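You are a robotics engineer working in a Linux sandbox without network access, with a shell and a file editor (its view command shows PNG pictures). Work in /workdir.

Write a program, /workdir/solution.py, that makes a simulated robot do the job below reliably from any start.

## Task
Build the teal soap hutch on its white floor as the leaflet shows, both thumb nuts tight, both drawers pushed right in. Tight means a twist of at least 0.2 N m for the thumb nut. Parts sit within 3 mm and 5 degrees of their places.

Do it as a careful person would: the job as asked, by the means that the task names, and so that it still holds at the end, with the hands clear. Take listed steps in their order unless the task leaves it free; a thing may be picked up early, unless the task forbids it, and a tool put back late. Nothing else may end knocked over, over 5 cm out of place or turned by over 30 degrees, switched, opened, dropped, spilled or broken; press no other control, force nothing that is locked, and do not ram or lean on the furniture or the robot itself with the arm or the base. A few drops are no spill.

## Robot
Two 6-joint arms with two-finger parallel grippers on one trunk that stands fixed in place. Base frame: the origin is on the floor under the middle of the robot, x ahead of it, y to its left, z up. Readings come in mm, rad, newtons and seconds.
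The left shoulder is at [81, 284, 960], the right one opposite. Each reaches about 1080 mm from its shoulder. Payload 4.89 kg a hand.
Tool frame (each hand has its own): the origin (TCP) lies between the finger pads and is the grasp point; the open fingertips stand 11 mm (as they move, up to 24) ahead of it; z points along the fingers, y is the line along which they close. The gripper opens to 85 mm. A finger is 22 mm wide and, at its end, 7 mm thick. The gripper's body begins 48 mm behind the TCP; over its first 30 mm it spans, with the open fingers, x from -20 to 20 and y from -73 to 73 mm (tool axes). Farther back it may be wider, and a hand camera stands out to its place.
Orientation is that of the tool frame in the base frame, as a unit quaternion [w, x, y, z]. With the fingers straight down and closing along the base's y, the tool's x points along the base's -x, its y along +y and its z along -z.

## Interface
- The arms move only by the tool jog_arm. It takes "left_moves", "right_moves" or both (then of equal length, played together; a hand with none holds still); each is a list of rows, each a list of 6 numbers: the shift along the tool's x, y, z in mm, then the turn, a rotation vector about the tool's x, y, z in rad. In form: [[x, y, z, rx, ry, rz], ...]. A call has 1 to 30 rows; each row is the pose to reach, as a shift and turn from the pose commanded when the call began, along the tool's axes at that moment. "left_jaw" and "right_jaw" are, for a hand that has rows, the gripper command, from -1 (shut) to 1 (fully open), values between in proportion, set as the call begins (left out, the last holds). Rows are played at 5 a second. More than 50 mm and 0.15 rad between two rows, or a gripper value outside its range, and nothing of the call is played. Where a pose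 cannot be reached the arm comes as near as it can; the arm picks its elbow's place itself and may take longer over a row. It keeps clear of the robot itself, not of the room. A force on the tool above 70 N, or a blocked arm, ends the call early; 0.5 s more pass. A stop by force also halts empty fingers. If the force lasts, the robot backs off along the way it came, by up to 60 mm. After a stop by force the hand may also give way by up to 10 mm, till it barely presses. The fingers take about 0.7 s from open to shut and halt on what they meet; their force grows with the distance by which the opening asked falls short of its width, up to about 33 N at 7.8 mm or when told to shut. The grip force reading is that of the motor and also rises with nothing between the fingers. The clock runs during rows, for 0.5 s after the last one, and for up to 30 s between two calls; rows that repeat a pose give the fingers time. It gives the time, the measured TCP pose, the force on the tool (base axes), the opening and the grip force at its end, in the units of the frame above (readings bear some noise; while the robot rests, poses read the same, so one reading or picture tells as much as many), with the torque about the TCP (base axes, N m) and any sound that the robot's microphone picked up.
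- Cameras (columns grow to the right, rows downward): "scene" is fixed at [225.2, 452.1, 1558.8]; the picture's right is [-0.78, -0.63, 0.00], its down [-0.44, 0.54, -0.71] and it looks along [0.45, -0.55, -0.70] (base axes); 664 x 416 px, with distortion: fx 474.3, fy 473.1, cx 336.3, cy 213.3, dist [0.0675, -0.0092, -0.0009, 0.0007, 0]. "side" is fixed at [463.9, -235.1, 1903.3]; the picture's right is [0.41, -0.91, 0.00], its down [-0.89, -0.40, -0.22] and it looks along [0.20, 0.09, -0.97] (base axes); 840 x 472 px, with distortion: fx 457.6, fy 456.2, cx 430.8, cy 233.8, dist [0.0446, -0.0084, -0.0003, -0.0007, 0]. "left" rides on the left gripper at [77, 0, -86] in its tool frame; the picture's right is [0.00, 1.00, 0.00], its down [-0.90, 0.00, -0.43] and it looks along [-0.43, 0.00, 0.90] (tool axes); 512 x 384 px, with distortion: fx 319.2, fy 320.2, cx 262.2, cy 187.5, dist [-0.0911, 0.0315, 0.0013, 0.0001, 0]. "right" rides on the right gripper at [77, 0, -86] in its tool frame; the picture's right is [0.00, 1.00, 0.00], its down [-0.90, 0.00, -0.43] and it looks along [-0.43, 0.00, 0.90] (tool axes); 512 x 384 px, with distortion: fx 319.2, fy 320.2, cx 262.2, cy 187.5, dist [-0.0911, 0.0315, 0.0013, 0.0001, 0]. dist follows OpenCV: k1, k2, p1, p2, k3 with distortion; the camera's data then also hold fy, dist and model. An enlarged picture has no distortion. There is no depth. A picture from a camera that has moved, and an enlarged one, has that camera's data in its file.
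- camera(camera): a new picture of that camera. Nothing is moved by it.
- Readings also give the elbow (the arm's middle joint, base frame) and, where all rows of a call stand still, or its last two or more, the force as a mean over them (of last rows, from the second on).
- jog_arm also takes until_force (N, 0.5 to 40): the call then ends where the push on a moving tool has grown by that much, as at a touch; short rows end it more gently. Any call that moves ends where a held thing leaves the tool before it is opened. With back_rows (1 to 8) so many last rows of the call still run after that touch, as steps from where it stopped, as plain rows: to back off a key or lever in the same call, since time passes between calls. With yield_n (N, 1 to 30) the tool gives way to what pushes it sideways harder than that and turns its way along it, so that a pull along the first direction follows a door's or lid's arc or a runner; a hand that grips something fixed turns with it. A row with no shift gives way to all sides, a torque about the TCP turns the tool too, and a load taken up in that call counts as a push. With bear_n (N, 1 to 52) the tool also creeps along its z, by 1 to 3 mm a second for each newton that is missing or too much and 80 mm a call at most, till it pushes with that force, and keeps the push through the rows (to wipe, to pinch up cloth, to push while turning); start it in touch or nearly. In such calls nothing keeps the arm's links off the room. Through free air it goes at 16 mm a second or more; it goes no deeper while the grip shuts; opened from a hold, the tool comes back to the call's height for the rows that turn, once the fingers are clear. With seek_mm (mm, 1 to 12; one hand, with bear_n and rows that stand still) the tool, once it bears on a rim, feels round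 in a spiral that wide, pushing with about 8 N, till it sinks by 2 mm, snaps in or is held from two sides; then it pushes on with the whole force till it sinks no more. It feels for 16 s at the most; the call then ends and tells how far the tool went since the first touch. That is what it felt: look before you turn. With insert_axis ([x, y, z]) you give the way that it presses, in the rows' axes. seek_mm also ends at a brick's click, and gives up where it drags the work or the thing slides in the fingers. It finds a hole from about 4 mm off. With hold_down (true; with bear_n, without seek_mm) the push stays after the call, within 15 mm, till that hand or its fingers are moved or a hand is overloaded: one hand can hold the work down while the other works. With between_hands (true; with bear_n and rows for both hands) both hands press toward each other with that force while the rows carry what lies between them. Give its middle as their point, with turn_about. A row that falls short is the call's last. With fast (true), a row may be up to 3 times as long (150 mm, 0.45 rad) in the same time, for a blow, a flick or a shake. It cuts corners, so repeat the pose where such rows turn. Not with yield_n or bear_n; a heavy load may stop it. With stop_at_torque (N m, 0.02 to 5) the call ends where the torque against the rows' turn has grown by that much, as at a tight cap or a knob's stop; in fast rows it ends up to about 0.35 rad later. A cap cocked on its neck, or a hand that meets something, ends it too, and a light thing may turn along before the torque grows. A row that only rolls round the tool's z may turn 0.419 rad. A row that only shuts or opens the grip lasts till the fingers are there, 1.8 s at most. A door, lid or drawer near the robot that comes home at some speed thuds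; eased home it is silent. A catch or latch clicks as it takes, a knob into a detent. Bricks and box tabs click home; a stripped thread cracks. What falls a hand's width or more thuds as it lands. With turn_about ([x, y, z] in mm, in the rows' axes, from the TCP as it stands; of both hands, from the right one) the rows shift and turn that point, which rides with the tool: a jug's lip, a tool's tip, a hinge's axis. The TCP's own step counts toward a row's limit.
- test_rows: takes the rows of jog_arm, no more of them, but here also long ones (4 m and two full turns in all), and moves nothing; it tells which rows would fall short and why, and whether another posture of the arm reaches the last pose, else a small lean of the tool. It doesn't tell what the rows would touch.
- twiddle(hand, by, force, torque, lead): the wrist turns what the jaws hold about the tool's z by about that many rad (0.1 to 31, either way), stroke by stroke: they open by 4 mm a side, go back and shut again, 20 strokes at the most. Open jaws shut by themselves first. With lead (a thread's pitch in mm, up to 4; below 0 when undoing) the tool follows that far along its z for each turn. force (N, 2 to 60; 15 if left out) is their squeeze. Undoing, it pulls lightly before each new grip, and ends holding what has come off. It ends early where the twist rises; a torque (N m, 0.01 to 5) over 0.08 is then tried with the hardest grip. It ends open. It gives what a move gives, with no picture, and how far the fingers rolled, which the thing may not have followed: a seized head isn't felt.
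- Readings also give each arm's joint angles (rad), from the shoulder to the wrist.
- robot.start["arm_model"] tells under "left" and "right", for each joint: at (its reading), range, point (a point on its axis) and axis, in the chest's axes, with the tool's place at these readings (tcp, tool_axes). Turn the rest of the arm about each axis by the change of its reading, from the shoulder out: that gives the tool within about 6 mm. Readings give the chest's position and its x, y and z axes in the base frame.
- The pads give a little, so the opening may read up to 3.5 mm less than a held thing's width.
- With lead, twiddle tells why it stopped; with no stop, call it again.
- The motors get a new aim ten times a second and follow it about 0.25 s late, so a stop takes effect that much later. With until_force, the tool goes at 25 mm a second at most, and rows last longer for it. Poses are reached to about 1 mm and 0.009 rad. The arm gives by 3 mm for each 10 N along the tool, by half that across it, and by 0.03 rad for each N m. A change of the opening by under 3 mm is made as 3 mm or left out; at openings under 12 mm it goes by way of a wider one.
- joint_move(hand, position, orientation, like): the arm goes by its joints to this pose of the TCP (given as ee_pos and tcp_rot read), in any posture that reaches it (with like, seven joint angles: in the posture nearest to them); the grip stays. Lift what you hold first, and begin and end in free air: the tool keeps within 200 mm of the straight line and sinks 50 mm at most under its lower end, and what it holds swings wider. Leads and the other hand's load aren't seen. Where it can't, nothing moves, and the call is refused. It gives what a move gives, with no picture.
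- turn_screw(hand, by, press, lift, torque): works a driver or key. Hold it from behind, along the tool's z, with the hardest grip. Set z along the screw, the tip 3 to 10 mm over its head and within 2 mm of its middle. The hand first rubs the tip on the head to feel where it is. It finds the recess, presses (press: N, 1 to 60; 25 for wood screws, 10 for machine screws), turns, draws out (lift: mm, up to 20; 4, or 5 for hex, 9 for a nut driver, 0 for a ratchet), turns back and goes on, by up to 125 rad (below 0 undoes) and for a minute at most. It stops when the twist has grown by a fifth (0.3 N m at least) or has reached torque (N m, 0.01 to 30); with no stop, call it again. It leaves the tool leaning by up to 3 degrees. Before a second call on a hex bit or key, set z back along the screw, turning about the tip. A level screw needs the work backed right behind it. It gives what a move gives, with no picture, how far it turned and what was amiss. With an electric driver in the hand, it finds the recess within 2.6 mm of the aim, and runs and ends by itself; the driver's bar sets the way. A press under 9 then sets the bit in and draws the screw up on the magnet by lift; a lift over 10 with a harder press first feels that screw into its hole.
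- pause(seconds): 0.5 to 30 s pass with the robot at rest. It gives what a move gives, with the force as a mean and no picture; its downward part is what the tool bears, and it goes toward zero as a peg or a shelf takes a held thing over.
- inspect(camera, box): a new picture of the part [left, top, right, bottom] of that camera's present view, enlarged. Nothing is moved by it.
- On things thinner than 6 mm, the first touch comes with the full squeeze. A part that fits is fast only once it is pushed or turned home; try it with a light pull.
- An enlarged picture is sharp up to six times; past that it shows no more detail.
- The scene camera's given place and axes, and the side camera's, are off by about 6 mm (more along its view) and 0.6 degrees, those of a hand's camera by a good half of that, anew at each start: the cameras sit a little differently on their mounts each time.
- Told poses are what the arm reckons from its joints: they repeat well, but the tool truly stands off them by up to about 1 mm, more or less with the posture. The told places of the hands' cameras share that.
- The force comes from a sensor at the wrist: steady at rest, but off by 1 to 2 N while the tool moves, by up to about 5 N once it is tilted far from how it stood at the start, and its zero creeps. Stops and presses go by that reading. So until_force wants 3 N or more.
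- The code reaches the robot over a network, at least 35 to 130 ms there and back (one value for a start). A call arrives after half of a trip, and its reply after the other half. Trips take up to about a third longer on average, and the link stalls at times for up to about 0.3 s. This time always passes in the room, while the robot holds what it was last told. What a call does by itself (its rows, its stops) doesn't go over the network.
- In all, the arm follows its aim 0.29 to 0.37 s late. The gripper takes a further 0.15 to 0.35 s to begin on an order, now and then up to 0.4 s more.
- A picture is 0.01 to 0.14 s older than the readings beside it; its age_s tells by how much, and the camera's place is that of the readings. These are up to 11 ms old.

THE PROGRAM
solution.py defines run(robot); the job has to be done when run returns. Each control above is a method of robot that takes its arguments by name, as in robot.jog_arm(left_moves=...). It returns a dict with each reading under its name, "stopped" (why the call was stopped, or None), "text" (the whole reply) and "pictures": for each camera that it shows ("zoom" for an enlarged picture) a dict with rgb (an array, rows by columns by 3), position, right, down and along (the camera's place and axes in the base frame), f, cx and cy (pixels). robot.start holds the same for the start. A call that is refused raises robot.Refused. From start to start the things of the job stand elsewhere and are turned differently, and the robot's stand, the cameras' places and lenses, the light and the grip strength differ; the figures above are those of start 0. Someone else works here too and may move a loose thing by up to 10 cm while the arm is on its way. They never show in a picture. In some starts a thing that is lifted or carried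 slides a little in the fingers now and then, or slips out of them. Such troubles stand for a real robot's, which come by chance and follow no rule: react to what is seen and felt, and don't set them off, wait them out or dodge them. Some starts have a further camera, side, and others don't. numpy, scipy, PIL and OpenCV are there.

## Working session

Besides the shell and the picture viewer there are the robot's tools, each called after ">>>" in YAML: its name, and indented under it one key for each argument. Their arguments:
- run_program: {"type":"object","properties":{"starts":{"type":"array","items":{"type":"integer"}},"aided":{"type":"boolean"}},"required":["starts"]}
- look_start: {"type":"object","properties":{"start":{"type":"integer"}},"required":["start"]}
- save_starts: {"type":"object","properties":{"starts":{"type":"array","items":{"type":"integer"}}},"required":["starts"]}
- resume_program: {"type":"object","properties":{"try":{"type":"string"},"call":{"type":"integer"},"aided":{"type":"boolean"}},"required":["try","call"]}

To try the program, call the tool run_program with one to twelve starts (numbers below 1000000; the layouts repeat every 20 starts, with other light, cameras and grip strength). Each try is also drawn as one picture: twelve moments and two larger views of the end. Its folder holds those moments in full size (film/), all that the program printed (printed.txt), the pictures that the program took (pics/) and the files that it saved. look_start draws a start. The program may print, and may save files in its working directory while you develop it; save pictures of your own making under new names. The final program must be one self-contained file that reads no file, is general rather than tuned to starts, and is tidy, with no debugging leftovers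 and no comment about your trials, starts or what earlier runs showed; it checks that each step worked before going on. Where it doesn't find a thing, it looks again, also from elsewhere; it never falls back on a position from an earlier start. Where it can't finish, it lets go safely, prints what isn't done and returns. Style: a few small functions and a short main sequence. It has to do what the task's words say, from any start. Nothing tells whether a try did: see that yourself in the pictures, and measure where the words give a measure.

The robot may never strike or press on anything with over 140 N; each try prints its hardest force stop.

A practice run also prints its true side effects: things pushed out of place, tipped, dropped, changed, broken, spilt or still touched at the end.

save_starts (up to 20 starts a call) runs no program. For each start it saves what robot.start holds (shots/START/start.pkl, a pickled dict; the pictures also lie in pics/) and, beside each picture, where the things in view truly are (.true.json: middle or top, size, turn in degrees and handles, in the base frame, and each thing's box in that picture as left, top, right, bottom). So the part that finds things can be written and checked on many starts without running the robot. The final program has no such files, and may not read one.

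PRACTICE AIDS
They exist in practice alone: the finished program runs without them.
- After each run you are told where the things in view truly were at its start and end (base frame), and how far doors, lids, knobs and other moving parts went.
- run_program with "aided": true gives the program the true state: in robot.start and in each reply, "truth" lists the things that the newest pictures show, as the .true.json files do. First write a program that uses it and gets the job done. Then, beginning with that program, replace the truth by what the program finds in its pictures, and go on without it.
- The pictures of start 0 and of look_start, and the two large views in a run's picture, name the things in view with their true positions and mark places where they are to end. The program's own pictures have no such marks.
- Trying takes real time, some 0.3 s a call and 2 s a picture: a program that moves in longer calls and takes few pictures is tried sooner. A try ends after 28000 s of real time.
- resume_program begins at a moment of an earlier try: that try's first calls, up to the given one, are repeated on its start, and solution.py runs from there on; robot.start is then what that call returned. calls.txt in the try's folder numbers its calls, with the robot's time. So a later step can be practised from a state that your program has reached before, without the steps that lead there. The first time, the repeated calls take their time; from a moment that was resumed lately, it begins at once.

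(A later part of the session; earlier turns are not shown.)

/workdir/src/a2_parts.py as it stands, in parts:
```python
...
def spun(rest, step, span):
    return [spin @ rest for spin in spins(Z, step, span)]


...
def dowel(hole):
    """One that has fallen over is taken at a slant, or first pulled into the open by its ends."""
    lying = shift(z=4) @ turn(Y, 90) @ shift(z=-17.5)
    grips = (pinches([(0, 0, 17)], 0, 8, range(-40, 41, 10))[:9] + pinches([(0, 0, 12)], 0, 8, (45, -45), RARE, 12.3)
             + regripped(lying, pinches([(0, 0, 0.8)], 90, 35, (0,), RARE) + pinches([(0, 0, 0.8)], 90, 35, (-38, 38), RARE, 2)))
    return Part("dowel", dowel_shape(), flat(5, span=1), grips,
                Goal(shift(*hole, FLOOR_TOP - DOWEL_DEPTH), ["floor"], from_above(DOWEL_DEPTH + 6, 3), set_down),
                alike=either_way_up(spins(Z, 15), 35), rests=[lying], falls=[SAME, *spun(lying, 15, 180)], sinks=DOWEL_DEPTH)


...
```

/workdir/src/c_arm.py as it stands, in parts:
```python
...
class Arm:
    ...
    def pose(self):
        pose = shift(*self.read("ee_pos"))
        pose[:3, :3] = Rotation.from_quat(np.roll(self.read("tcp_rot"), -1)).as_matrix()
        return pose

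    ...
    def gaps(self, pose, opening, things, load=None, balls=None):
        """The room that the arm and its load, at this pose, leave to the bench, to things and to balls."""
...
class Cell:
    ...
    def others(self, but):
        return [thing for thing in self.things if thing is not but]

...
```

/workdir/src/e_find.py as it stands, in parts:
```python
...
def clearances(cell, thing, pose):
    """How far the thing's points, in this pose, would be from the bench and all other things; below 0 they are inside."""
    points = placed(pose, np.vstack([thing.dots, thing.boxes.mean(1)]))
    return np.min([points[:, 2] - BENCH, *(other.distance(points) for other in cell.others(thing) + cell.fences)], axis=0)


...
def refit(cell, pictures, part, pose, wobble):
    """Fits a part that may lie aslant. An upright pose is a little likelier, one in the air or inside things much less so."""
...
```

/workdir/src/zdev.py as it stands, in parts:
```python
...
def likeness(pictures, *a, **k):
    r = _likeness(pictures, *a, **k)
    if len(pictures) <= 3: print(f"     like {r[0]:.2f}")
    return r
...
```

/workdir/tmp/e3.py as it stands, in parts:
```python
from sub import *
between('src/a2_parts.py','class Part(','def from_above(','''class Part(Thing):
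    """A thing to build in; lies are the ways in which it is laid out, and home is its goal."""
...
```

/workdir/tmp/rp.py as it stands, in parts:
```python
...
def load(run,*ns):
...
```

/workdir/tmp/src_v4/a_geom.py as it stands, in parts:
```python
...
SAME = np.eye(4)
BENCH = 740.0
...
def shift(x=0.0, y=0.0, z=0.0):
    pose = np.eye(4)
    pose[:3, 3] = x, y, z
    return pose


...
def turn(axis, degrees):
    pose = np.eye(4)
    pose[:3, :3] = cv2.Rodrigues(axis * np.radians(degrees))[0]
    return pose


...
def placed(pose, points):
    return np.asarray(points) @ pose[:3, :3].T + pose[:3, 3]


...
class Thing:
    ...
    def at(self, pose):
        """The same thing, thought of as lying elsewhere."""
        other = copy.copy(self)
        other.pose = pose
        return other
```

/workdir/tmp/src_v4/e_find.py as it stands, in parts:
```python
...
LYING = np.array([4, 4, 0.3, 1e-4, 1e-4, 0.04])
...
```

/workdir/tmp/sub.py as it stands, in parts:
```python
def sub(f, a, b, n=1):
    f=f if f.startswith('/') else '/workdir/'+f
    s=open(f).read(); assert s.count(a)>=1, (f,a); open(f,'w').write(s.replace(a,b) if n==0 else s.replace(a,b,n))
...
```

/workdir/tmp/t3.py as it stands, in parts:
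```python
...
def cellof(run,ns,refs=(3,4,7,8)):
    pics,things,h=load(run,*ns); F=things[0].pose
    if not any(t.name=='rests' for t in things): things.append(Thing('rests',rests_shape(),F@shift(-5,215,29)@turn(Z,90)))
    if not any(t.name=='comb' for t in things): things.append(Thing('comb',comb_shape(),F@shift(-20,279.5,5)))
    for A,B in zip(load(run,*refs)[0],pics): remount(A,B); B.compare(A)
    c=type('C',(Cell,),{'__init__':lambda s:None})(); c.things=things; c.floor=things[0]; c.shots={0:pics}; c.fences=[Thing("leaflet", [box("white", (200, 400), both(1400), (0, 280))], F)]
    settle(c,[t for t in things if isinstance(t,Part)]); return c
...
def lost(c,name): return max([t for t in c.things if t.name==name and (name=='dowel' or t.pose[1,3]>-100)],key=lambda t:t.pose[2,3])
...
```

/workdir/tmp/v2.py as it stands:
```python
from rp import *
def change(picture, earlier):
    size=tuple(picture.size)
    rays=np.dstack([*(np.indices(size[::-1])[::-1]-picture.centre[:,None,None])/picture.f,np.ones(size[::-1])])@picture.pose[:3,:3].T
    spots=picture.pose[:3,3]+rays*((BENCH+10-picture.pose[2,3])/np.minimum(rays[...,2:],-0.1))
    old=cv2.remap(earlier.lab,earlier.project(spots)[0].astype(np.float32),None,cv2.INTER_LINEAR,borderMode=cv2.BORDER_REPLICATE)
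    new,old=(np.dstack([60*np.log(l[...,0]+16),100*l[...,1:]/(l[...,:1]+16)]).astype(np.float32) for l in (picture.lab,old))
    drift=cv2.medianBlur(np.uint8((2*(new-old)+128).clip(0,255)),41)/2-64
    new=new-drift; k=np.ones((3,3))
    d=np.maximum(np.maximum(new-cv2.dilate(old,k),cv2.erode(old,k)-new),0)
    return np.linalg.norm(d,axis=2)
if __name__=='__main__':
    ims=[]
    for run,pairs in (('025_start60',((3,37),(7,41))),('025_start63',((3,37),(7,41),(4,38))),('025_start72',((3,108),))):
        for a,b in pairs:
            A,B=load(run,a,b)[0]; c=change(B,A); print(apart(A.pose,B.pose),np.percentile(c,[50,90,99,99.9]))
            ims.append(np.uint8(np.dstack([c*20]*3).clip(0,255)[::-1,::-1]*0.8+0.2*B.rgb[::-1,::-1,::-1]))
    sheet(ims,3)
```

```bash
cd /workdir; cat src/e_find.py src/f_build.py
```

```text
# ---------------------------------------------------------------- finding the parts

LYING = np.array([4, 4, 0.3, 1e-4, 1e-4, 0.04])
LEVELS = (0, 8, 17, FLOOR_TOP + 69, FLOOR_TOP + CHEEK_HEIGHT + 15)  # of the bench and of the parts that things can fall on
SEEN = 0.4  # the likeness from which a thing counts as found
STILL_THERE = 0.28  # that which will do where it is expected
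SURE = 0.6  # and that at which a search ends at once
OVERVIEWS = [(613, 12, ((330, -260), (30, -560))), (720, -4, ((430, -130), (170, -430))), (520, 20, ((230, -330), (-70, -630)))]


def overview(cell, number):
    """Takes pictures of the whole bench, from one of a few sets of places."""
    x, tilt, pairs = OVERVIEWS[number]
    for places in pairs:
        for arm, y in sorted(zip(cell.arms, places), key=lambda pair: -abs(pair[1])):
            arm.travel(shift(x, y, BENCH + 420) @ fingers_down(0, tilt), WIDE)
        for arm in cell.arms:
            picture = arm.snap()
            cell.shots[arm].append(picture)
            if cell.first_shots.setdefault((arm, places), picture) is not picture:
                picture.compare(cell.first_shots[arm, places])


def look_round(cell, thing, enlarged=False, arm=None):
    """Pictures of a thing and what stands round it, from several sides, by the nearer arm if none is named."""
    arm, pictures = arm or min(cell.arms, key=lambda arm: abs(arm.shoulder[1, 3] - thing.pose[1, 3])), []
    arm.other.park()
    for yaw, pitch, distance in ((0, 25, 260), (70, 50, 340), (0, 55, 420), (-70, 50, 340)):
        arm.watch(placed(thing.pose, thing.corners), fingers_down(yaw, pitch)[:3, 2], distance)
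        pictures.append(arm.snap(surroundings(thing, [thing.pose]), thing.detail) if enlarged else arm.snap())
    return pictures


def surroundings(thing, poses):
    """Points that a picture has to hold to show a thing in these poses with what is next to it."""
    rim = thing.corners + 15 * np.sign(thing.corners - thing.corners.mean(0))
    return np.vstack([placed(pose, rim) for pose in poses])


def clearances(cell, thing, pose):
    """How far the thing's points, in this pose, would be from the bench and all other things; below 0 they are inside."""
    points = placed(pose, np.vstack([thing.dots, thing.boxes.mean(1)]))
    return np.min([points[:, 2] - BENCH, *(other.distance(points) for other in cell.others(thing) + cell.fences)], axis=0)


def likeliest(cell, survey, thing, lies, count):
    """The poses, out of these ways to lie, at which the survey shows the thing best and it would rest on something."""
    low, high = cell.span[0] - (0, 50), cell.span[1] + (0, 50)
    poses = (pose for pose in survey.guesses(thing, lies) if (low < pose[:2, 3]).all() and (pose[:2, 3] < high).all())
    return list(itertools.islice((pose for pose in poses if -5 < clearances(cell, thing, pose).min() < 7), count))


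def best_first(options):
    return sorted(options, key=lambda option: -option[0])


def find(cell, thing, lies):
    """Finds a thing in the pictures so far, or else in further ones from elsewhere."""
    for number in (1, 2, None):
        survey = Survey(sum(cell.shots.values(), []), cell.things)
        options = best_first(likeness(survey.pictures, thing.at(pose), cell.things, LYING, wobble=(1.5, 0.004))
                             for pose in likeliest(cell, survey, thing, lies, 5))
        if options and options[0][0] > SEEN:
            thing.pose = options[0][1]
            return cell.things.append(thing)
        if number:
            overview(cell, number)
    raise Failure(f"the {thing.name} was not found")


def find_rack(cell, rack, lies, slots):
    """Finds a rack by its looks together with those of the parts in its slots."""
    loaded = Thing(rack.name, rack.solids + [solid for part, slot in slots.items() for solid in moved(slot, part.solids)])
    find(cell, loaded, lies)
    for thing, slot in {rack: SAME, **slots}.items():
        thing.pose = loaded.pose @ slot
    cell.things[-1:] = rack, *slots


def calibrate(cell, arm):
    """Finds how the camera sits on its hand, and with that more exactly where the things are."""
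    spreads = {thing: LYING / 3 for thing in cell.things}
    arm.mount = arm.mount @ fit(cell.shots[arm], [], spreads, wobble=(0.3, 0.0007), mount=(3, 0.006))[1]


def deal_out(parts):
    """Parts that are alike keep their order from right to left."""
    poses = sorted((part.pose for part in parts), key=lambda pose: pose[1, 3])
    for part, pose in zip(sorted(parts, key=lambda part: part.home.pose[1, 3]), poses):
        part.pose = pose


def find_all(cell, parts):
    """Finds the floor and all parts, the large ones first."""
    dowels, (right, left, back, board, bar, top), nuts, drawers = parts[:4], parts[4:10], parts[10:12], parts[12:]
    overview(cell, 0)
    find(cell, cell.floor, flat())
    cell.fences = [Thing("leaflet", [box("white", (200, 400), both(1400), (0, 280))], cell.floor.pose)]
    for arm in cell.arms:
        calibrate(cell, arm)
    for part in (top, board, *drawers):
        find(cell, part, part.lies)
    find_rack(cell, Thing("comb", comb_shape()), flat(5), {right: SAME, left: shift(0, 70), back: shift(5, 135.5) @ turn(Z, 90)})
    cell.unseen = []
    for arm, middle in zip(cell.arms, (right, cell.floor)):
        cell.shots[arm] += look_round(cell, middle, arm=arm)
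        for _ in range(2):
            calibrate(cell, arm)
    for part in nuts:
        find(cell, part, part.lies)
    find_rack(cell, Thing("rests", rests_shape()), flat(29, 3, 180), {bar: SAME})
    find_rack(cell, Thing("dowel strip", strip_shape()), flat(5, span=180), {part: shift(0, y) for part, y in zip(dowels, PEGS)})
    for alike in (dowels, nuts, drawers):
        deal_out(alike)
    settle(cell, parts)


def settle(cell, parts):
    points = np.vstack([thing.points()[:, :2] for thing in cell.things])
    cell.span = points.min(0) - 15, points.max(0)
    for part in parts:
        part.home = part.home._replace(pose=cell.floor.pose @ part.home.pose)


# ---------------------------------------------------------------- finding a part again

def refit(cell, pictures, part, pose, wobble):
    """Fits a part that may lie aslant. An upright pose is a little likelier, one in the air or inside things much less so."""
    spread = np.repeat([5, max(0.07, 8 / part.size)], 3)
    for scale in (1, 0.4):
        score, pose = likeness(pictures, part.at(pose), cell.others(part), spread * scale, wobble=wobble)
    pose = max((pose @ alike for alike in part.alike), key=lambda pose: round(pose[2, 2], 1))
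    gaps = clearances(cell, part, pose)
    amiss = max(gaps.min() - 6, -gaps.min() - 2 - part.sinks * pose[2, 2] ** 2, 0)
    return (score + 0.03 * pose[2, 2] - 0.05 * amiss) * ((gaps < 1.5).mean() < 0.8), pose


def suspects(cell, part, hunches):
    """Poses at which a lost part may lie, each with how well it fits there; the best come first."""
    survey = Survey(sum(cell.shots.values(), []), cell.others(part))
    poses = likeliest(cell, survey, part, part.lies, 3)
    if part.falls:
        poses += likeliest(cell, survey, part, [shift(z=BENCH + level) @ fall for level in LEVELS for fall in part.falls], 10)
    else:
        bounds = (*cell.span[0] - 50, BENCH), (*cell.span[1] + 50, BENCH + 250)
        poses += tumbled(survey.pictures, part, cell.others(part) + cell.fences, bounds)[:12]
    options = [refit(cell, survey.pictures, part, pose, (1.5, 0.004)) for pose in hunches + poses]
    return best_first((score * (1 if k < len(hunches) else 0.4 + 0.6 * fresh_share(survey.pictures, part.at(pose))), pose)
                      for k, (score, pose) in enumerate(options))


def close_look(cell, part):
    """Fits a suspect from close by; a small part is tried in each way that it can lie."""
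    pictures, middle = look_round(cell, part, True), part.corners.mean(0)
    poses = [shift(*placed(part.pose, middle) - placed(fall, middle)) @ fall for fall in part.falls if part.size < 50]
    return best_first(refit(cell, pictures, part, pose, (0.7, 0.001)) for pose in [part.pose, *poses])[0]


def search(cell, part, origin):
    """Finds a part that has been moved or has fallen since it lay at origin."""
    cell.shots, last, found = {arm: [] for arm in cell.arms}, part.pose, [(0, part.pose)]
    for number in range(len(OVERVIEWS)):
        overview(cell, number)
        if number == 1:
            cell.shots[None] = look_round(cell, part.at(shift(*last[:2, 3], BENCH)))
        for score, part.pose in suspects(cell, part, [origin, last, part.home.pose])[:2]:
            if score > STILL_THERE and found[0][0] < SURE:
                found = best_first([*found, close_look(cell, part)])
        score, part.pose = found[0]
        if score > SURE - 0.07 * number:
            return
    raise Failure(f"the {part.name} was not found again")


# ---------------------------------------------------------------- taking a part

def glance(cell, arm, part):
    """Measures with one picture where the part lies; tells whether it is still there."""
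    spread = np.sqrt(np.square([[2, 2, 0.3], [0.005, 0.005, 0.02]]) @ part.pose[:3, :3] ** 2).ravel()
    score, pose = likeness([arm.snap(part.points(), part.detail)], part, cell.others(part), spread, wobble=(0.1, 0.0003))
    if score > STILL_THERE:
        part.pose = pose
    return score > STILL_THERE


def grasp(arm, grip):
    """Shuts the fingers; tells whether the part is between them."""
    arm.jaws(0)
    return abs(arm.opening - grip.width + 1) < 3.5


def take(cell, plan, part):
    arm, grip = plan.arm, plan.take @ plan.grip.pose
    arm.other.park()
    arm.travel(part.pose @ grip @ shift(z=-STAND_OFF), wider(plan.grip))
    if not glance(cell, arm, part):
        raise Trouble(f"the {part.name} is not where it was")
    arm.slide(part.pose @ grip @ shift(z=-48))
    arm.slide(part.pose @ grip, 5, until_force=8)
    if not grasp(arm, plan.grip):
        arm.jaws(wider(plan.grip))
        raise Trouble(f"the fingers missed the {part.name}")
    part.pose = part.pose @ plan.take
    arm.load, arm.grip = part, inv(part.pose) @ arm.pose
    for pose in [move @ arm.aim for move in way_out(part)]:
        arm.slide(pose, 10)


# ---------------------------------------------------------------- putting a part in

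SNUG = np.array([1.5, 1.5, 1.5, 0.006, 0.006, 0.006])
NUDGES = [(0, 0), (0, 0), (0, 1), (0, -1), (1, 0), (-1, 0)]
PITCH = 1.0
TIGHT = 0.3  # N m; the 0.2 that are asked for, and a margin for the sensor's noise


def observe(plan, part, along):
    """Takes the other hand's camera to the front or the side of the goal, whichever looks more nearly along a line."""
    arm, way = plan.arm, plan.way
    sight = max((X, -arm.other.side * Y), key=lambda sight: abs(sight @ along))
    arm.other.watch(surroundings(part, [part.pose, plan.goal.pose]), sight - 0.6 * Z,
                    keep_off=[pose @ arm.grip for pose in way.held + way.after])


def measure(cell, plan, part, guesses, thorough=False):
    """Measures the part against the things that take it; tells whether it was seen.

    Guesses are poses with their spreads, the likeliest first. Both cameras take a picture;
    to be thorough the free one takes another from a right angle.
    """
    points, free = surroundings(part, [pose for pose, _ in guesses]), plan.arm.other
    pictures = [plan.arm.snap(points, part.detail), free.snap(points, part.detail)]
    if thorough:
        observe(plan, part, pictures[1].pose[:3, 0])
        pictures.append(free.snap(points, part.detail))
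    fit(pictures, cell.things, {}, cell.hutch, wobble=(2, 0.003))
    mates, options = [thing for thing in cell.hutch if thing.name in plan.goal.mates], []
    for pose, spread in guesses:
        score, pose = likeness(pictures, part.at(pose), cell.others(part), spread, mates, wobble=(0.7, 0.001))
        options.append((score - 0.05 * bool(options), pose))
        if options[0][0] > 0.85:
            break
    score, part.pose = max(options, key=lambda option: option[0])
    return score > STILL_THERE


def measure_grip(cell, plan, thorough=False):
    """Finds how the load sits in the fingers: as before, or slid along the pads. Gives by how much that changed."""
    arm, part = plan.arm, plan.arm.load
    across, before = np.abs(arm.grip[:3, 1]), part.pose
    slid = np.r_[5 - 3.5 * across, 0.005 + 0.06 * across]
    measure(cell, plan, part, [(before, SNUG), *((shift(z=-fall) @ before, slid) for fall in (3, 15))], thorough)
    arm.grip = inv(part.pose) @ arm.pose
    return offset(part, before)


def line_up(cell, plan):
    """Holds the load right at the start of its way in; gives that way."""
    arm = plan.arm
    measure_grip(cell, plan)
    point = placed(arm.grip @ inv(plan.grip.pose), plan.grip.point)
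    way = best_way(cell, arm, arm.load, plan.grip._replace(pose=arm.grip, point=point), plan.goal, [plan.way.turn])
    for _ in range(3):
        arm.slide(way.held[0] @ arm.grip, 8)
        if measure_grip(cell, plan, thorough=True) < 3:
            break
    return way


def follow(arm, poses):
    """Leads the load gently through the poses; tells whether it got to the last, and gives the way back."""
    back = []
    for pose in poses:
        back.insert(0, arm.aim)
        stride = np.clip(apart(arm.load.pose, pose)[0] / 10, 1.2, 5)
        if arm.slide(pose @ arm.grip, stride, until_force=7) and offset(arm.load, pose) > 2.5:
            return False, back
    return True, back


def put_in(cell, plan, part):
    arm = plan.arm
    arm.travel(READY @ plan.way.held[0] @ arm.grip)
    observe(plan, part, arm.pose[:3, 1])
    for nudge in NUDGES:
        way = line_up(cell, plan)
        arrived, back = follow(arm, [shift(*nudge) @ pose for pose in way.held])
        if arrived and plan.goal.finish(cell, plan, way):
            return
        for pose in [*back, READY @ back[-1]]:
            arm.slide(pose, 8)
    raise Trouble(f"the {part.name} does not go in")


# ---------------------------------------------------------------- the last touch for each kind of part

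def release(plan, depth=14):
    """Lowers the load till it rests on something, and opens the fingers."""
    plan.arm.slide(shift(z=-depth) @ plan.arm.aim, 1.2, until_force=4)
    plan.arm.load = None
    plan.arm.jaws(wider(plan.grip))


def draw_back(arm):
    arm.slide(arm.aim @ shift(z=-40), 5, until_force=5)


def check(cell, plan, part):
    """Draws the hand back and measures where the part has ended, once more if that seems off its goal."""
    draw_back(plan.arm)
    for thorough in (False, True):
        seen = measure(cell, plan, part, [(plan.goal.pose, SNUG), (part.pose, 4 * SNUG)], thorough)
        if seen and offset(part, plan.goal.pose) < SEATED:
            break
    if not seen:
        raise Trouble(f"the {part.name} is not where it was put")
    return True


def set_down(cell, plan, way):
    part = plan.arm.load
    release(plan)
    return check(cell, plan, part)


def stand_up(cell, plan, way):
    """Once both its corners are seen in the grooves, pushes the leaning panel upright, so that it slides down."""
    arm, part, home = plan.arm, plan.arm.load, plan.goal.pose
    upright = [pose @ arm.grip for pose in way.after]
    measure_grip(cell, plan)
    feet = placed(inv(home) @ part.pose, part.corners)[:, 2].reshape(2, 2, 2).min((0, 2))
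    print("  feet", feet - CHEEK_HEIGHT)
    if feet.max() > CHEEK_HEIGHT - 1.6:
        return False
    leaning, arm.load = arm.aim, None
    arm.jaws(wider(plan.grip) - 4)
    arm.slide(upright[0], 4, opening=LOOSE)
    arm.slide(upright[1], 3, until_force=5)
    measure(cell, plan, part, [(home, SNUG), (home @ shift(z=CHEEK_HEIGHT), 4 * SNUG)])
    if offset(part, home) < 50:
        return check(cell, plan, part)
    arm.slide(leaning, 3, until_force=5)
    if not grasp(arm, plan.grip):
        raise Trouble("the back panel is stuck in its grooves")
    arm.load, part.pose = part, arm.pose @ inv(arm.grip)
    return False


def felt_twist(arm, centre):
    """The twist that the wrist feels about the upright line through the centre."""
    lever = (arm.pose[:3, 3] - centre) / 1000
    return arm.read("ft_torque")[2] + np.cross(lever, arm.read("ft_force"))[2]


def wind(plan, stroke):
    """Turns the gripped nut by one stroke and lets go; gives the twist that it took at the end."""
    arm, centre = plan.arm, plan.goal.pose[:3, 3]
    slack = felt_twist(arm, centre)
    if arm.play(stroke, stop_at_torque=0.3):
        for _ in range(8):
            if felt_twist(arm, centre) - slack < 0.45:
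                arm.play([turn_at(centre, Z, -2.5) @ arm.aim] * 3)
    held = felt_twist(arm, centre)
    arm.jaws(wider(plan.grip))
    print("  twist", round(held - felt_twist(arm, centre), 2))
    return held - felt_twist(arm, centre)


def screw_on(cell, plan, way):
    """Turns the nut down stroke by stroke, slowly once it nears the roof, till it is tight."""
    arm, part = plan.arm, plan.arm.load
    arm.slide(shift(z=-6) @ arm.aim, 1, until_force=4)
    measure_grip(cell, plan)
    height = part.pose[2, 3] - plan.goal.pose[2, 3]
    if height > 8.2:
        return False
    span, arm.load = apart(way.after[0], way.after[-1])[1], None
    stroke = [way.after[0] @ turn(Z, -angle) @ arm.grip for angle in np.linspace(0, span, 31)]
    for sunk in np.arange(0, 14, PITCH * span / 360):
        if not grasp(arm, plan.grip):
            arm.jaws(wider(plan.grip))
            raise (Trouble if sunk < 1 else Failure)("the fingers missed the thumb nut")
        lift = shift(z=0 if sunk else height - 1)
        if wind(plan, [lift @ pose for pose in (stroke[2::2] if sunk < height - 1.5 else stroke[1:])]) > TIGHT:
            part.pose = plan.goal.pose
            draw_back(arm)
            return True
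        here = min(range(len(stroke)), key=lambda k: apart(stroke[k], arm.aim)[1])
        arm.play([*stroke[here:0:-2], stroke[0]])
        arm.sync()
    raise Failure("the thumb nut does not get tight")


def push_home(cell, plan, way):
    """Lets the drawer go, half way in, and eases it home with the fingertips, one on each side of its knob."""
    arm, part, options = plan.arm, plan.arm.load, []
    release(plan)
    draw_back(arm)
    for grip in pinches([(-80, 0, 24)], 0, 26, range(30, 71, 10)):
        near = [shift(-18) @ part.pose @ grip.pose, shift(-8) @ plan.goal.pose @ grip.pose]
        options.append((strain(arm, near, near, wider(grip), cell.obstacles(part)) + 99 * (near[0][0, 2] < 0), near, grip))
    _, near, grip = min(options, key=lambda option: option[0])
    arm.travel(near[0] @ shift(z=-20), wider(grip))
    arm.slide(near[0], 10)
    arm.slide(near[1], 3, until_force=8)
    part.pose = plan.goal.pose
    for _ in range(3):
        touched = arm.slide(shift(16) @ arm.aim, 0.6, until_force=4)
        gap = part.distance(gripper(round(arm.opening)).at(arm.pose).points()).min()
        print("  gap", gap)
        if touched and gap < 1.5:
            draw_back(arm)
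            return True
    raise Failure("the drawer does not go right in")


# ---------------------------------------------------------------- the job

def handle(cell, part, next_plan):
    """Moves the part by one plan after another, starting afresh from wherever a mishap leaves it."""
    plan = origin = None
    for _ in range(8):
        plan = way_back(cell, plan, part, origin) if plan and plan.arm.load else next_plan(cell, part)
        if plan is None:
            return
        try:
            if not plan.arm.load:
                origin = part.pose @ plan.take
                take(cell, plan, part)
            put_in(cell, plan, part)
        except Trouble as trouble:
            print(f"Trying again: {trouble}.")
            if not plan.arm.load:
                draw_back(plan.arm)
                search(cell, part, origin)
    raise Failure(f"the {part.name} does not get to its place")


def stand_clear(arm):
    """Sets down what the hand may still hold, and takes the arm out of the way."""
    with contextlib.suppress(Failure):
        if arm.load:
            part, arm.load = arm.load, None
            arm.slide(shift(z=BENCH - 5 - part.points()[:, 2].min()) @ arm.aim, 3, until_force=4)
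            arm.jaws(min(arm.opening + 14, WIDE))
            draw_back(arm)
        arm.park()


def run(robot):
    cell = Cell(robot)
    parts = [*map(dowel, HOLES), cheek("right cheek", -1), cheek("left cheek", 1), panel(), shelf(), rod(), roof(),
             nut(-1), nut(1), drawer(1), drawer(-1)]
    try:
        find_all(cell, parts)
        handle(cell, parts[9], functools.partial(way_aside, built=parts[:9]))
        for part in parts:
            handle(cell, part, way_home)
            part.pose = part.home.pose
            cell.hutch.append(part)
    except Failure as failure:
        print(f"Stopped: {failure}. Not done:", ", ".join(part.name for part in parts if part not in cell.hutch))
    for arm in cell.arms:
        stand_clear(arm)
```

```bash
cd /workdir; cat src/zdev.py; cat tmp/t3.py; cat tmp/sub.py; cat tmp/lc.sh
```

```text
# ================= dev harness
import pickle, base64, time, traceback, os
np.set_printoptions(precision=1, suppress=True, linewidth=200)
DEG = np.array([1, 1, 1, 57.3, 57.3, 57.3])
def fmt(v, n=1): return "[" + " ".join(f"{x:.{n}f}" for x in np.ravel(v)) + "]"
class Counted:
    def __init__(s, robot, n=0): s.robot, s.n, s.start, s.Refused, s.truth, s.last = robot, n, robot.start, robot.Refused, [], None
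    def __getattr__(s, name):
        def f(**kw):
            s.n += 1; r = getattr(s.robot, name)(**kw); s.truth = r.get("truth", s.truth)
            if name == "inspect": s.last = r["pictures"]["zoom"]["rgb"]
            return r
        return f
R = None; EVENTS = []; DUMP = True
_call = Arm.call
def call_logged(self, control, **o):
    try: st = _call(self, control, **o)
    except Trouble as e:
        print(f"  #{R.n} LOST {e} at {fmt(self.pose[:3, 3])} ", [l for l in self.cell.reading['text'].split("\n") if "heard" in l]); EVENTS.append(f"LOST#{R.n}"); raise
    rows = o.get(self.name + "_moves", [[0] * 6])
    ex = {k: (np.round(v, 2).tolist()) for k, v in o.items() if not k.endswith("_moves") and k != "hand"}
    extra = [l for l in self.cell.reading["text"].split("\n") if not any(l.startswith(w) for w in ("stopped", "t:", "left_", "right_", "chest", "truth", "left joints", "right joints"))]
    print(f"  #{R.n} t{self.cell.reading['t']:.0f} {self.name[0]} n{len(rows)} {fmt(np.array(rows[-1]) * DEG)} {ex or ''} -> {fmt(self.pose[:3, 3])} F{fmt(self.read('ft_force'))} T{fmt(self.read('ft_torque'), 2)} o{self.opening:.1f} g{float(self.read('gripper_force')):.0f} {(st or '')[:22] + (st or '')[28:75]} {' '.join(extra).replace('approached as far as the arm can', '')[:200]}")
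    return st
Arm.call = call_logged
_snap = Arm.snap
def snap_logged(self, *a):
    p = _snap(self, *a); p.rgb, p.n = R.last, R.n
    if DUMP: pickle.dump(dict(png=cv2.imencode(".jpg", p.rgb, [1, 97])[1], f=p.f, centre=p.centre, pose=p.pose, hands=[(a.opening, a.pose) for a in self.cell.arms], things=[(t.name, t.pose, t in self.cell.hutch) for t in self.cell.things], truth=R.truth), open(f"snap{R.n:04d}.pkl", "wb"))
    return p
Arm.snap = snap_logged
def overlay(p, things, scene, k=1):
    im = p.rgb[:, :, ::-1].copy(); r = render(p, things + [t for t in scene if t not in things])
    for t in things:
        pts, px, ac, st, ap = outline(p, t, r)
        if not len(pts): continue
        o, w = nearest_peaks(contrast(p, px, ac, st, 4), np.zeros(len(px)), 0.8)
        for q, ww in zip(px, w):
            u, v = np.round(q).astype(int); im[v, u] = (0, 255, 0) if ww > 0.2 else (0, 0, 255)
    return im[::-1, ::-1]
_fit = fit; FITS = {}
def fit(pictures, scene, spreads, anchors=(), *a, **kw):
    before = {t: t.pose for t in spreads}; pb = [p.pose for p in pictures]
    out = _fit(pictures, scene, spreads, anchors, *a, **kw)
    if len(pictures) <= 3:
        print(f"  fit#{R.n}", *[f"{t.name} {out[0][t]:.2f} moved{fmt(step_between(before[t], t.pose) * DEG)}" for t in spreads], "cams", *[fmt(np.array(apart(a, p.pose)), 2) for a, p in zip(pb, pictures)])
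        FITS[R.n] = max(FITS.get(R.n, 0), sum(out[0][t] for t in spreads))
        if spreads and FITS[R.n] == sum(out[0][t] for t in spreads): cv2.imwrite(f"fit{R.n:04d}.jpg", np.hstack([overlay(p, [*spreads, *anchors], scene) for p in pictures]), [1, 92])
    return out
_choose = choose
def choose(cell, part, *a):
    t0 = time.time(); pl = _choose(cell, part, *a)
    if len(a) < 2: print(f" plan {part.name}:", pl and f"{pl.arm.name} cost {pl.cost:.1f} pt {fmt(pl.grip.point, 0)} tilt {np.degrees(np.arccos(-pl.grip.pose[2, 2])):.0f} lean {np.degrees(np.arccos(min(1, pl.way.held[0][2, 2]))):.0f}", f"{time.time() - t0:.1f}s")
    return pl
_best_first = best_first
def best_first(options):
    c = _best_first(options)
    print(" cands", *[f"{s:.2f}@{fmt(p[:3, 3], 0)}{np.degrees(np.arctan2(p[1, 0], p[0, 0])):.0f}/{np.degrees(np.arccos(min(1, p[2, 2]))):.0f}" for s, p in c[:4]])
    return c
_look_round = look_round; LOOKS = []
def look_round(*a, **k):
    LOOKS[:] = _look_round(*a, **k); return list(LOOKS)
_close_look = close_look
def close_look(cell, part):
    r, P = _close_look(cell, part)
    print(f"  close look#{R.n} {r:.2f}", fmt(placed(P, part.corners.mean(0))), fmt(P[:3, 2], 2)); cv2.imwrite(f"fit{R.n:04d}.jpg", np.hstack([overlay(p, [part.at(P)], cell.others(part)) for p in LOOKS]), [1, 92])
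    return r, P
def all_parts():
    return [*[dowel(h) for h in HOLES], cheek("right cheek", -1), cheek("left cheek", 1), panel(), shelf(), rod(), roof(), nut(-1), nut(1), drawer(1), drawer(-1)]
def save_state(cell, parts, k):
    st = dict(span=cell.span, n=R.n, k=k, poses=[p.pose for p in parts], floor=cell.floor.pose, racks={t.name: t.pose for t in cell.things}, fences=[(t.name, t.boxes, t.pose) for t in cell.fences],
              arms=[(a.mount, a.camera, a.lens.f, a.lens.centre) for a in cell.arms])
    open(f"state{k}.json", "w").write(__import__("json").dumps(base64.b64encode(pickle.dumps(st)).decode()))
def load_state(robot, st):
    blank = dict(f=320, cx=256, cy=192, rgb=np.zeros((384, 512, 3)), position=[0, 0, 0], right=X, down=Y, along=Z)
    robot.start = dict(robot.start, pictures=dict(left=blank, right=blank)); cell = Cell(robot); parts = all_parts()
    for a, v in zip(cell.arms, st["arms"]): a.mount, a.camera, a.lens.f, a.lens.centre = v
    for p, P in zip(parts, st["poses"]): p.pose = P
    cell.floor.pose = st["floor"]; cell.things = [cell.floor, *(Thing(n, f(), st["racks"][n]) for n, f in (("dowel strip", strip_shape), ("comb", comb_shape), ("rests", rests_shape))), *parts]; cell.hutch += parts[:st["k"]]
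    cell.fences = [Thing(n, [box("wood", *b.T) for b in bs], P) for n, bs, P in st["fences"]]
    cell.unseen = []; settle(cell, parts); cell.span = st.get("span", cell.span)
    return cell, parts
_follow = follow
def follow(arm, poses):
    r = _follow(arm, poses)
    if not r[0]: EVENTS.append(f"jam {arm.load.name[:7]}#{R.n}")
    return r
_likeness = likeness
def likeness(pictures, *a, **k):
    r = _likeness(pictures, *a, **k)
    if len(pictures) <= 3: print(f"     like {r[0]:.2f}")
    return r
TN = {"dowel": "hutch dowel", "shelf": "divided shelf", "rod": "gallery rod", "roof": "hutch roof", "drawer": "token drawer", "floor": "hutch floor"}
def true_of(t, pose=None):
    c = placed(t.pose if pose is None else pose, [0, 0, 14.75] if t.name == "floor" else t.corners.mean(0)); L = [q for q in (R.truth or []) if q["name"] == TN.get(t.name, t.name)]
    q = min(L, key=lambda q: np.linalg.norm(c - q["centre"]), default=None)
    return (np.full(3, np.nan), None) if q is None else (c - q["centre"], q)
_measure = measure
def measure(cell, plan, part, *a, **k):
    r = _measure(cell, plan, part, *a, **k); e, q = true_of(part); m = [true_of(t)[0] for t in cell.hutch if t.name in plan.goal.mates]
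    m = [x for x in m if np.isfinite(x).all()]
    if q: print(f"  meas#{R.n} {part.name} {'held' if plan.arm.load else 'free'} err {fmt(e)} rel {fmt(e - np.mean(m, 0)) if m else ''} tilt {q['tilt']} yaw {q['yaw']} vs goal {fmt(step_between(plan.goal.pose, part.pose) * DEG)}")
    return r
_search = search
def search(cell, part, *a):
    EVENTS.append(f"search {part.name[:7]}#{R.n}")
    try: return _search(cell, part, *a)
    finally: print("  truth", [(q["centre"], q["yaw"], q["tilt"]) for q in R.truth or [] if q["name"] == TN.get(part.name, part.name)], "mine", fmt(placed(part.pose, part.corners.mean(0))))
def run(robot):
    global R
    st = pickle.loads(base64.b64decode(STATE)) if STATE else None
    R = Counted(robot, st["n"] if st else 0); summary = []; t0 = time.time()
    try:
        if st: cell, parts = load_state(R, st)
        else:
            cell = Cell(R); parts = all_parts(); find_all(cell, parts)
            print(f"floor {fmt(step_between(SAME, cell.floor.pose) * DEG)} mounts " + " ".join(fmt(step_between(SAME, a.mount) * DEG) for a in cell.arms))
            print("== -1 room"); handle(cell, parts[9], functools.partial(way_aside, built=parts[:9]))
        for k in range(st["k"] if st else 0, UPTO):
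            save_state(cell, parts, k); n0 = R.n; print(f"== {k} {parts[k].name} from call {R.n}")
            handle(cell, parts[k], way_home)
            summary.append(f"{k}#{n0}:{offset(parts[k], parts[k].home.pose):.1f}")
            parts[k].pose = parts[k].home.pose; cell.hutch.append(parts[k])
        save_state(cell, parts, UPTO)
        summary.append(f"end #{R.n}")
    except Exception as e:
        summary.append(f"FAILED #{R.n} " + "".join(traceback.format_exception(e)[-2:])[-260:])
    for arm in cell.arms: stand_clear(arm)
    print((" " * 60 + "\n") * 0 + " " * 60 * PAD + "\n" + " ".join(summary), "|", ", ".join(EVENTS), f"real {time.time() - t0:.0f}s")
from v3 import *
def cellof(run,ns,refs=(3,4,7,8)):
    pics,things,h=load(run,*ns); F=things[0].pose
    if not any(t.name=='rests' for t in things): things.append(Thing('rests',rests_shape(),F@shift(-5,215,29)@turn(Z,90)))
    if not any(t.name=='comb' for t in things): things.append(Thing('comb',comb_shape(),F@shift(-20,279.5,5)))
    for A,B in zip(load(run,*refs)[0],pics): remount(A,B); B.compare(A)
    c=type('C',(Cell,),{'__init__':lambda s:None})(); c.things=things; c.floor=things[0]; c.shots={0:pics}; c.fences=[Thing("leaflet", [box("white", (200, 400), both(1400), (0, 280))], F)]
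    settle(c,[t for t in things if isinstance(t,Part)]); return c
def show(c,part,hunches,truth):
    t0=time.time(); S=suspects(c,part,hunches)
    print(part.name,'truth',truth,*[f'\n   {s:.2f} {placed(p,part.corners.mean(0))} {p[:3,2]}' for s,p in S[:4]],round(time.time()-t0)); return S
def close(c,run,ns,part):
    import lib
    pics=load(run,*ns)[0]; lib.look_round=lambda *a:pics; lib.nearest_arm=lambda *a:None; t0=time.time()
    s,part.pose=close_look(c,part); print(f'  close {s:.2f}',placed(part.pose,part.corners.mean(0)),np.round(part.pose[:3,2],2).tolist(),round(time.time()-t0)); return [overlay(p,[part],c.others(part)) for p in pics]
def lost(c,name): return max([t for t in c.things if t.name==name and (name=='dowel' or t.pose[1,3]>-100)],key=lambda t:t.pose[2,3])
if __name__=='__main__':
    ims=[]
    for run,ns,name,origin,truth,cl in [('025_start60',(37,38,41,42),'dowel',(651,172,745),(655,170,767),(70,72,74,76)),('025_start63',(37,38,41,42),'dowel',(651,221,745),(795,17,775),(70,74,76)),
        ('025_start72',(108,109,112,113),'dowel',(700,193,745),(700,193,762),(124,126,128,130)),('021_start25',(89,90,93,94),'dowel',(650,57,745),'?',None),('025_start67',(442,443,446,447),'thumb nut',(709,13,740),(690,-21,748,180),(450,452,454,456))][int(sys.argv[1]):int(sys.argv[2])]:
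        c=cellof(run,ns); part=lost(c,name); S=show(c,part,[shift(*origin),part.pose],truth); part.pose=S[0][1]
        ims+=[np.uint8(p.rgb[::-1,::-1,::-1]*(0.3+0.7*p.fresh[::-1,::-1,None])) for p in c.shots[0][::2]]
        if cl: ims+=close(c,run,cl,part)[-1:]
        else: ims.append(ims[0]*0)
    sheet(ims,3,f'/workdir/tmp/m{1+int(sys.argv[1])//3}.png')
def sub(f, a, b, n=1):
    f=f if f.startswith('/') else '/workdir/'+f
    s=open(f).read(); assert s.count(a)>=1, (f,a); open(f,'w').write(s.replace(a,b) if n==0 else s.replace(a,b,n))
def between(f,a,b,new):
    f='/workdir/'+f; s=open(f).read(); i=s.index(a); j=s.index(b,i+1) if b else len(s); open(f,'w').write(s[:i]+new+s[j:])
#!/bin/bash
# compact log
W=400 /workdir/tmp/lg.sh "$@" | grep -v "  like\|fit#" | sed -E 's/ t[0-9]+ ([lr]) n([0-9]+) \[[^]]*\]/ \1\2/; s/until_force/uf/; s/stop_at_torque/st/; s/stopped in row ([0-9]+) \([a-z]*\): the (force on the tool|torque).*/STOP\1/; s/ g[0-9]+ / /; s/ vs goal//; s/^ *//; s/ +$//; s/thumb nut/nut/' | cut -c1-${W:-150}
```

```bash
cd /workdir/tmp; cat v3.py; cat rp.py; cat lib.py | head -5; ls; ls ../runs | tail -15
```

```text
from v2 import *
def remount(A,B):
    k=int(np.argmin([apart(P,B.pose)[0] for o,P in B.tools])); A.pose=A.tools[k][1]@inv(B.tools[k][1])@B.pose
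if __name__=='__main__':
    ims=[]
    for run,pairs in (('025_start60',((3,37),(7,41))),('025_start63',((3,37),(7,41))),('025_start72',((3,108),)),('021_start25',((7,93),))):
        for a,b in pairs:
            A,B=load(run,a,b)[0]; remount(A,B); c=change(B,A); print(apart(A.pose,B.pose),np.percentile(c,[50,90,99,99.9]))
            ims.append(np.uint8(np.dstack([c*20]*3).clip(0,255)[::-1,::-1]*0.8+0.2*B.rgb[::-1,::-1,::-1]))
    sheet(ims,3)
from lib import *
import os
def make(name,k):
    return {'floor':lambda:Thing('floor',floor_shape()),'dowel strip':lambda:Thing(name,strip_shape()),'comb':lambda:Thing(name,comb_shape()),'rests':lambda:Thing(name,rests_shape()),'dowel':lambda:dowel((0,0)),'right cheek':lambda:cheek(name,-1),'left cheek':lambda:cheek(name,1),'back panel':panel,'shelf':shelf,'rod':rod,'roof':roof,'thumb nut':lambda:nut(1),'drawer':lambda:drawer(1)}[name]()
def load(run,*ns):
    pics=[]
    for n in ns:
        d=pickle.load(open(f'/workdir/runs/{run}/snap{n:04d}.pkl','rb')); rgb=cv2.imdecode(d['png'],1); P=d['pose']
        p=Picture(dict(f=d['f'],cx=d['centre'][0],cy=d['centre'][1],position=P[:3,3],right=P[:3,0],down=P[:3,1],along=P[:3,2],rgb=rgb),SAME)
        p.rgb=rgb; p.hands=[gripper(round(o)).at(P) for o,P in d['hands']]; p.tools=d['hands']; pics.append(p)
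    things,hutch=[],[]
    for k,(name,P,h) in enumerate(d['things']):
        if name=='jig': continue
        t=make(name,k); t.pose=P; things.append(t)
        if h: hutch.append(t)
    return pics,things,hutch
def overlay(p, things, scene):
    im = p.rgb[:, :, ::-1].copy(); r = render(p, things + [t for t in scene if t not in things])
    for t in things:
        pts, px, ac, st, ap = outline(p, t, r)
        if not len(pts): continue
        o, w = nearest_peaks(contrast(p, px, ac, st, 4), np.zeros(len(px)), 0.8)
        for q, ww in zip(px, w):
            u, v = np.round(q).astype(int); im[v, u] = (0, 255, 0) if ww > 0.2 else (0, 0, 255)
    return np.ascontiguousarray(im[::-1, ::-1])
def wire(p,im,t,col=(255,255,0)):
    for a,b,_,_ in t.edges:
        px,d=p.project(placed(t.pose,[a,b]))
        if d.min()>20: px=(p.size-1-px); cv2.line(im,tuple(np.round(px[0]*8).astype(int)),tuple(np.round(px[1]*8).astype(int)),col,1,cv2.LINE_AA,3)
def sheet(ims,c=3,out='/workdir/tmp/m1.png'):
    ims=list(ims)
    while len(ims)%c: ims.append(ims[0]*0)
    cv2.imwrite(out,np.vstack([np.hstack(ims[i:i+c]) for i in range(0,len(ims),c)]))
DEG=np.array([1,1,1,57.3,57.3,57.3])
import glob,pickle,time,json,sys
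for f in sorted(glob.glob('/workdir/src/[a-y]_*.py')+glob.glob('/workdir/src/[a-y][0-9]_*.py'),key=lambda f:f.replace('_','0')): exec(compile(open(f).read(),f,'exec'))
np.set_printoptions(precision=1,suppress=True,linewidth=170)
def layout(s):
    T={}
D.json
a.py
base.py
cal.py
calx.py
cat.py
col.py
d1.py
dbg.py
dimfit.py
dims.py
e1.py
e2.py
e3.py
e4.py
e5.py
f1.txt
f2.txt
feas.py
geo.py
jit.py
l1.png
l2.png
lay.py
lay.txt
lc.sh
lg.sh
lib.py
m.txt
m1.png
m18.txt
m2.png
m2.txt
m5.txt
mk12
mk18
mk5
mk7
mock.py
mont.py
n1.py
n2.py
n3.py
n4.py
o0.txt
o1.txt
o2.txt
old_solution_2219.py
ov.py
poses0.pkl
probe.py
rp.py
scenes0.png
scenes12.png
scenes18.png
scenes6.png
src_v1
src_v2
src_v3
src_v4
st.py
sub.py
sv.py
t1.py
t2.py
t3.py
tw.py
v1.py
v2.py
v3.py
023_start56
023_start58
024_start52
025_start60
025_start62
025_start63
025_start65
025_start66
025_start67
025_start69
025_start72
025_start74
025_start76
025_start77
025_start78
```

```bash
cd /workdir/tmp; cat > t4.py <<'E'
from t3 import *
c=cellof('025_start72',(108,109,112,113)); part=lost(c,'dowel')
for t in c.things:
    if t.name=='dowel': print(t.pose[:3,3], t is part)
pics=c.shots[0]
s,p=refit(c,pics,part,shift(700,193,745),(1.5,0.004)); print(s,p[:3,3],p[:3,2])
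g=clearances(c,part,p); print(g.min(),(g<1.5).mean())
print(likeness(pics,part.at(shift(700,193,745)),c.others(part),LYING,wobble=(1.5,0.004)))
E
OMP_NUM_THREADS=1 python t4.py
```

```text
[ 939.  -316.9  745.1] True
[ 844.  -316.6  745.1] False
[699.7 192.3 745. ] False
[701.9 228.7 745. ] False
0.0 [700.1 192.5 745. ] [0. 0. 1.]
-7.637213668367622 1.0
(np.float64(0.6161538461538462), array([[  1. ,  -0. ,  -0. , 700.5],
       [  0. ,   1. ,   0. , 193.8],
       [  0. ,  -0. ,   1. , 745. ],
       [  0. ,   0. ,   0. ,   1. ]]))
```

```bash
cd /workdir/tmp; python - <<'E'
from sub import *
sub('tmp/t3.py',"pics,things,h=load(run,*ns); F","pics,things,h=load(run,*ns); HUTCH[:]=h; F")
sub('tmp/t3.py',"def cellof","HUTCH=[]\ndef cellof")
sub('tmp/t3.py',"if t.name==name and (name=='dowel' or t.pose[1,3]>-100)],key=lambda t:t.pose[2,3])","if t.name==name and t not in HUTCH and (name=='dowel' or t.pose[1,3]>-100)],key=lambda t:t.pose[2,3]-t.pose[1,3]/100)")
sub('src/e_find.py',"""    gaps = clearances(cell, part, pose)
    amiss = max(gaps.min() - 6, -gaps.min() - 2 - part.sinks * pose[2, 2] ** 2, 0)
""","""    gaps, sunk = clearances(cell, part, pose), BENCH - placed(pose, part.dots)[:, 2].min()
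    amiss = max(gaps.min() - 6, -gaps.min() - 2 - part.sinks * pose[2, 2] ** 2, sunk - 1, 0)
""")
sub('src/a2_parts.py',"falls=[SAME, *spun(lying, 15, 180)]","falls=[SAME, *spun(lying, 15, 180), *spun(turn(Y, 20), 60, 360)]")
E
(OMP_NUM_THREADS=1 python t3.py 0 3 > o0.txt 2>&1 &) ; OMP_NUM_THREADS=1 python t3.py 3 5 > o1.txt 2>&1; sleep 25; cat o0.txt o1.txt
```

```text
dowel truth ? 
   0.80 [738.8   3.7 745.7] [-0.1  1.   0.1] 
   0.69 [734.1  10.6 754.6] [-0.4 -0.3  0.9] 
   0.63 [732.   11.2 759.6] [-0.3 -0.2  0.9] 
   0.48 [734.2  13.3 753.9] [-0.4  0.2  0.9] 23
thumb nut truth (690, -21, 748, 180) 
   0.61 [689.  -20.1 744.9] [0.1 0.  1. ] 
   0.61 [689.  -20.1 744.9] [0.1 0.  1. ] 
   0.59 [689.1 -20.3 751.4] [-0.4 -0.9  0.2] 
   0.48 [688.7 -19.  749.6] [ 0.7 -0.7  0.1] 22
  close 0.78 [690.5 -19.2 748.5] [-0.0, 0.01, -1.0] 16
```

```bash
cd /workdir/tmp; sleep 60; cat o0.txt
```

```text
dowel truth (655, 170, 767) 
   0.59 [649.1 172.4 760.9] [-0.1 -0.   1. ] 
   0.32 [748.   69.8 773.3] [-0.4  0.4  0.8] 
   0.23 [634.7 260.3 769. ] [-0.5  0.3  0.8] 
   0.19 [844.3 300.5 838.7] [-0.3 -0.4  0.9] 22
  close 0.72 [654.  170.7 768. ] [0.36, -0.03, 0.93] 29
dowel truth (795, 17, 775) 
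   0.76 [794.5  15.8 773.7] [-0. -0.  1.] 
   0.74 [795.2  16.1 773.3] [-0. -0.  1.] 
   0.73 [793.8  16.2 773.9] [-0. -0.  1.] 
   0.73 [795.7  15.6 772.5] [-0. -0.  1.] 21
  close 0.84 [792.8  16.  774.8] [-0.06, 0.02, 1.0] 22
dowel truth (700, 193, 762) 
   0.65 [700.2 193.8 760. ] [-0.   0.1  1. ] 
   0.63 [699.6 193.7 760.3] [-0.   0.1  1. ] 
   0.53 [792.4 -48.5 759.9] [ 0.9 -0.2  0.3] 
   0.52 [789.8 -47.8 765.6] [1.  0.1 0.2] 23
  close 0.86 [701.2 193.5 763.3] [-0.0, -0.0, 1.0] 19
```

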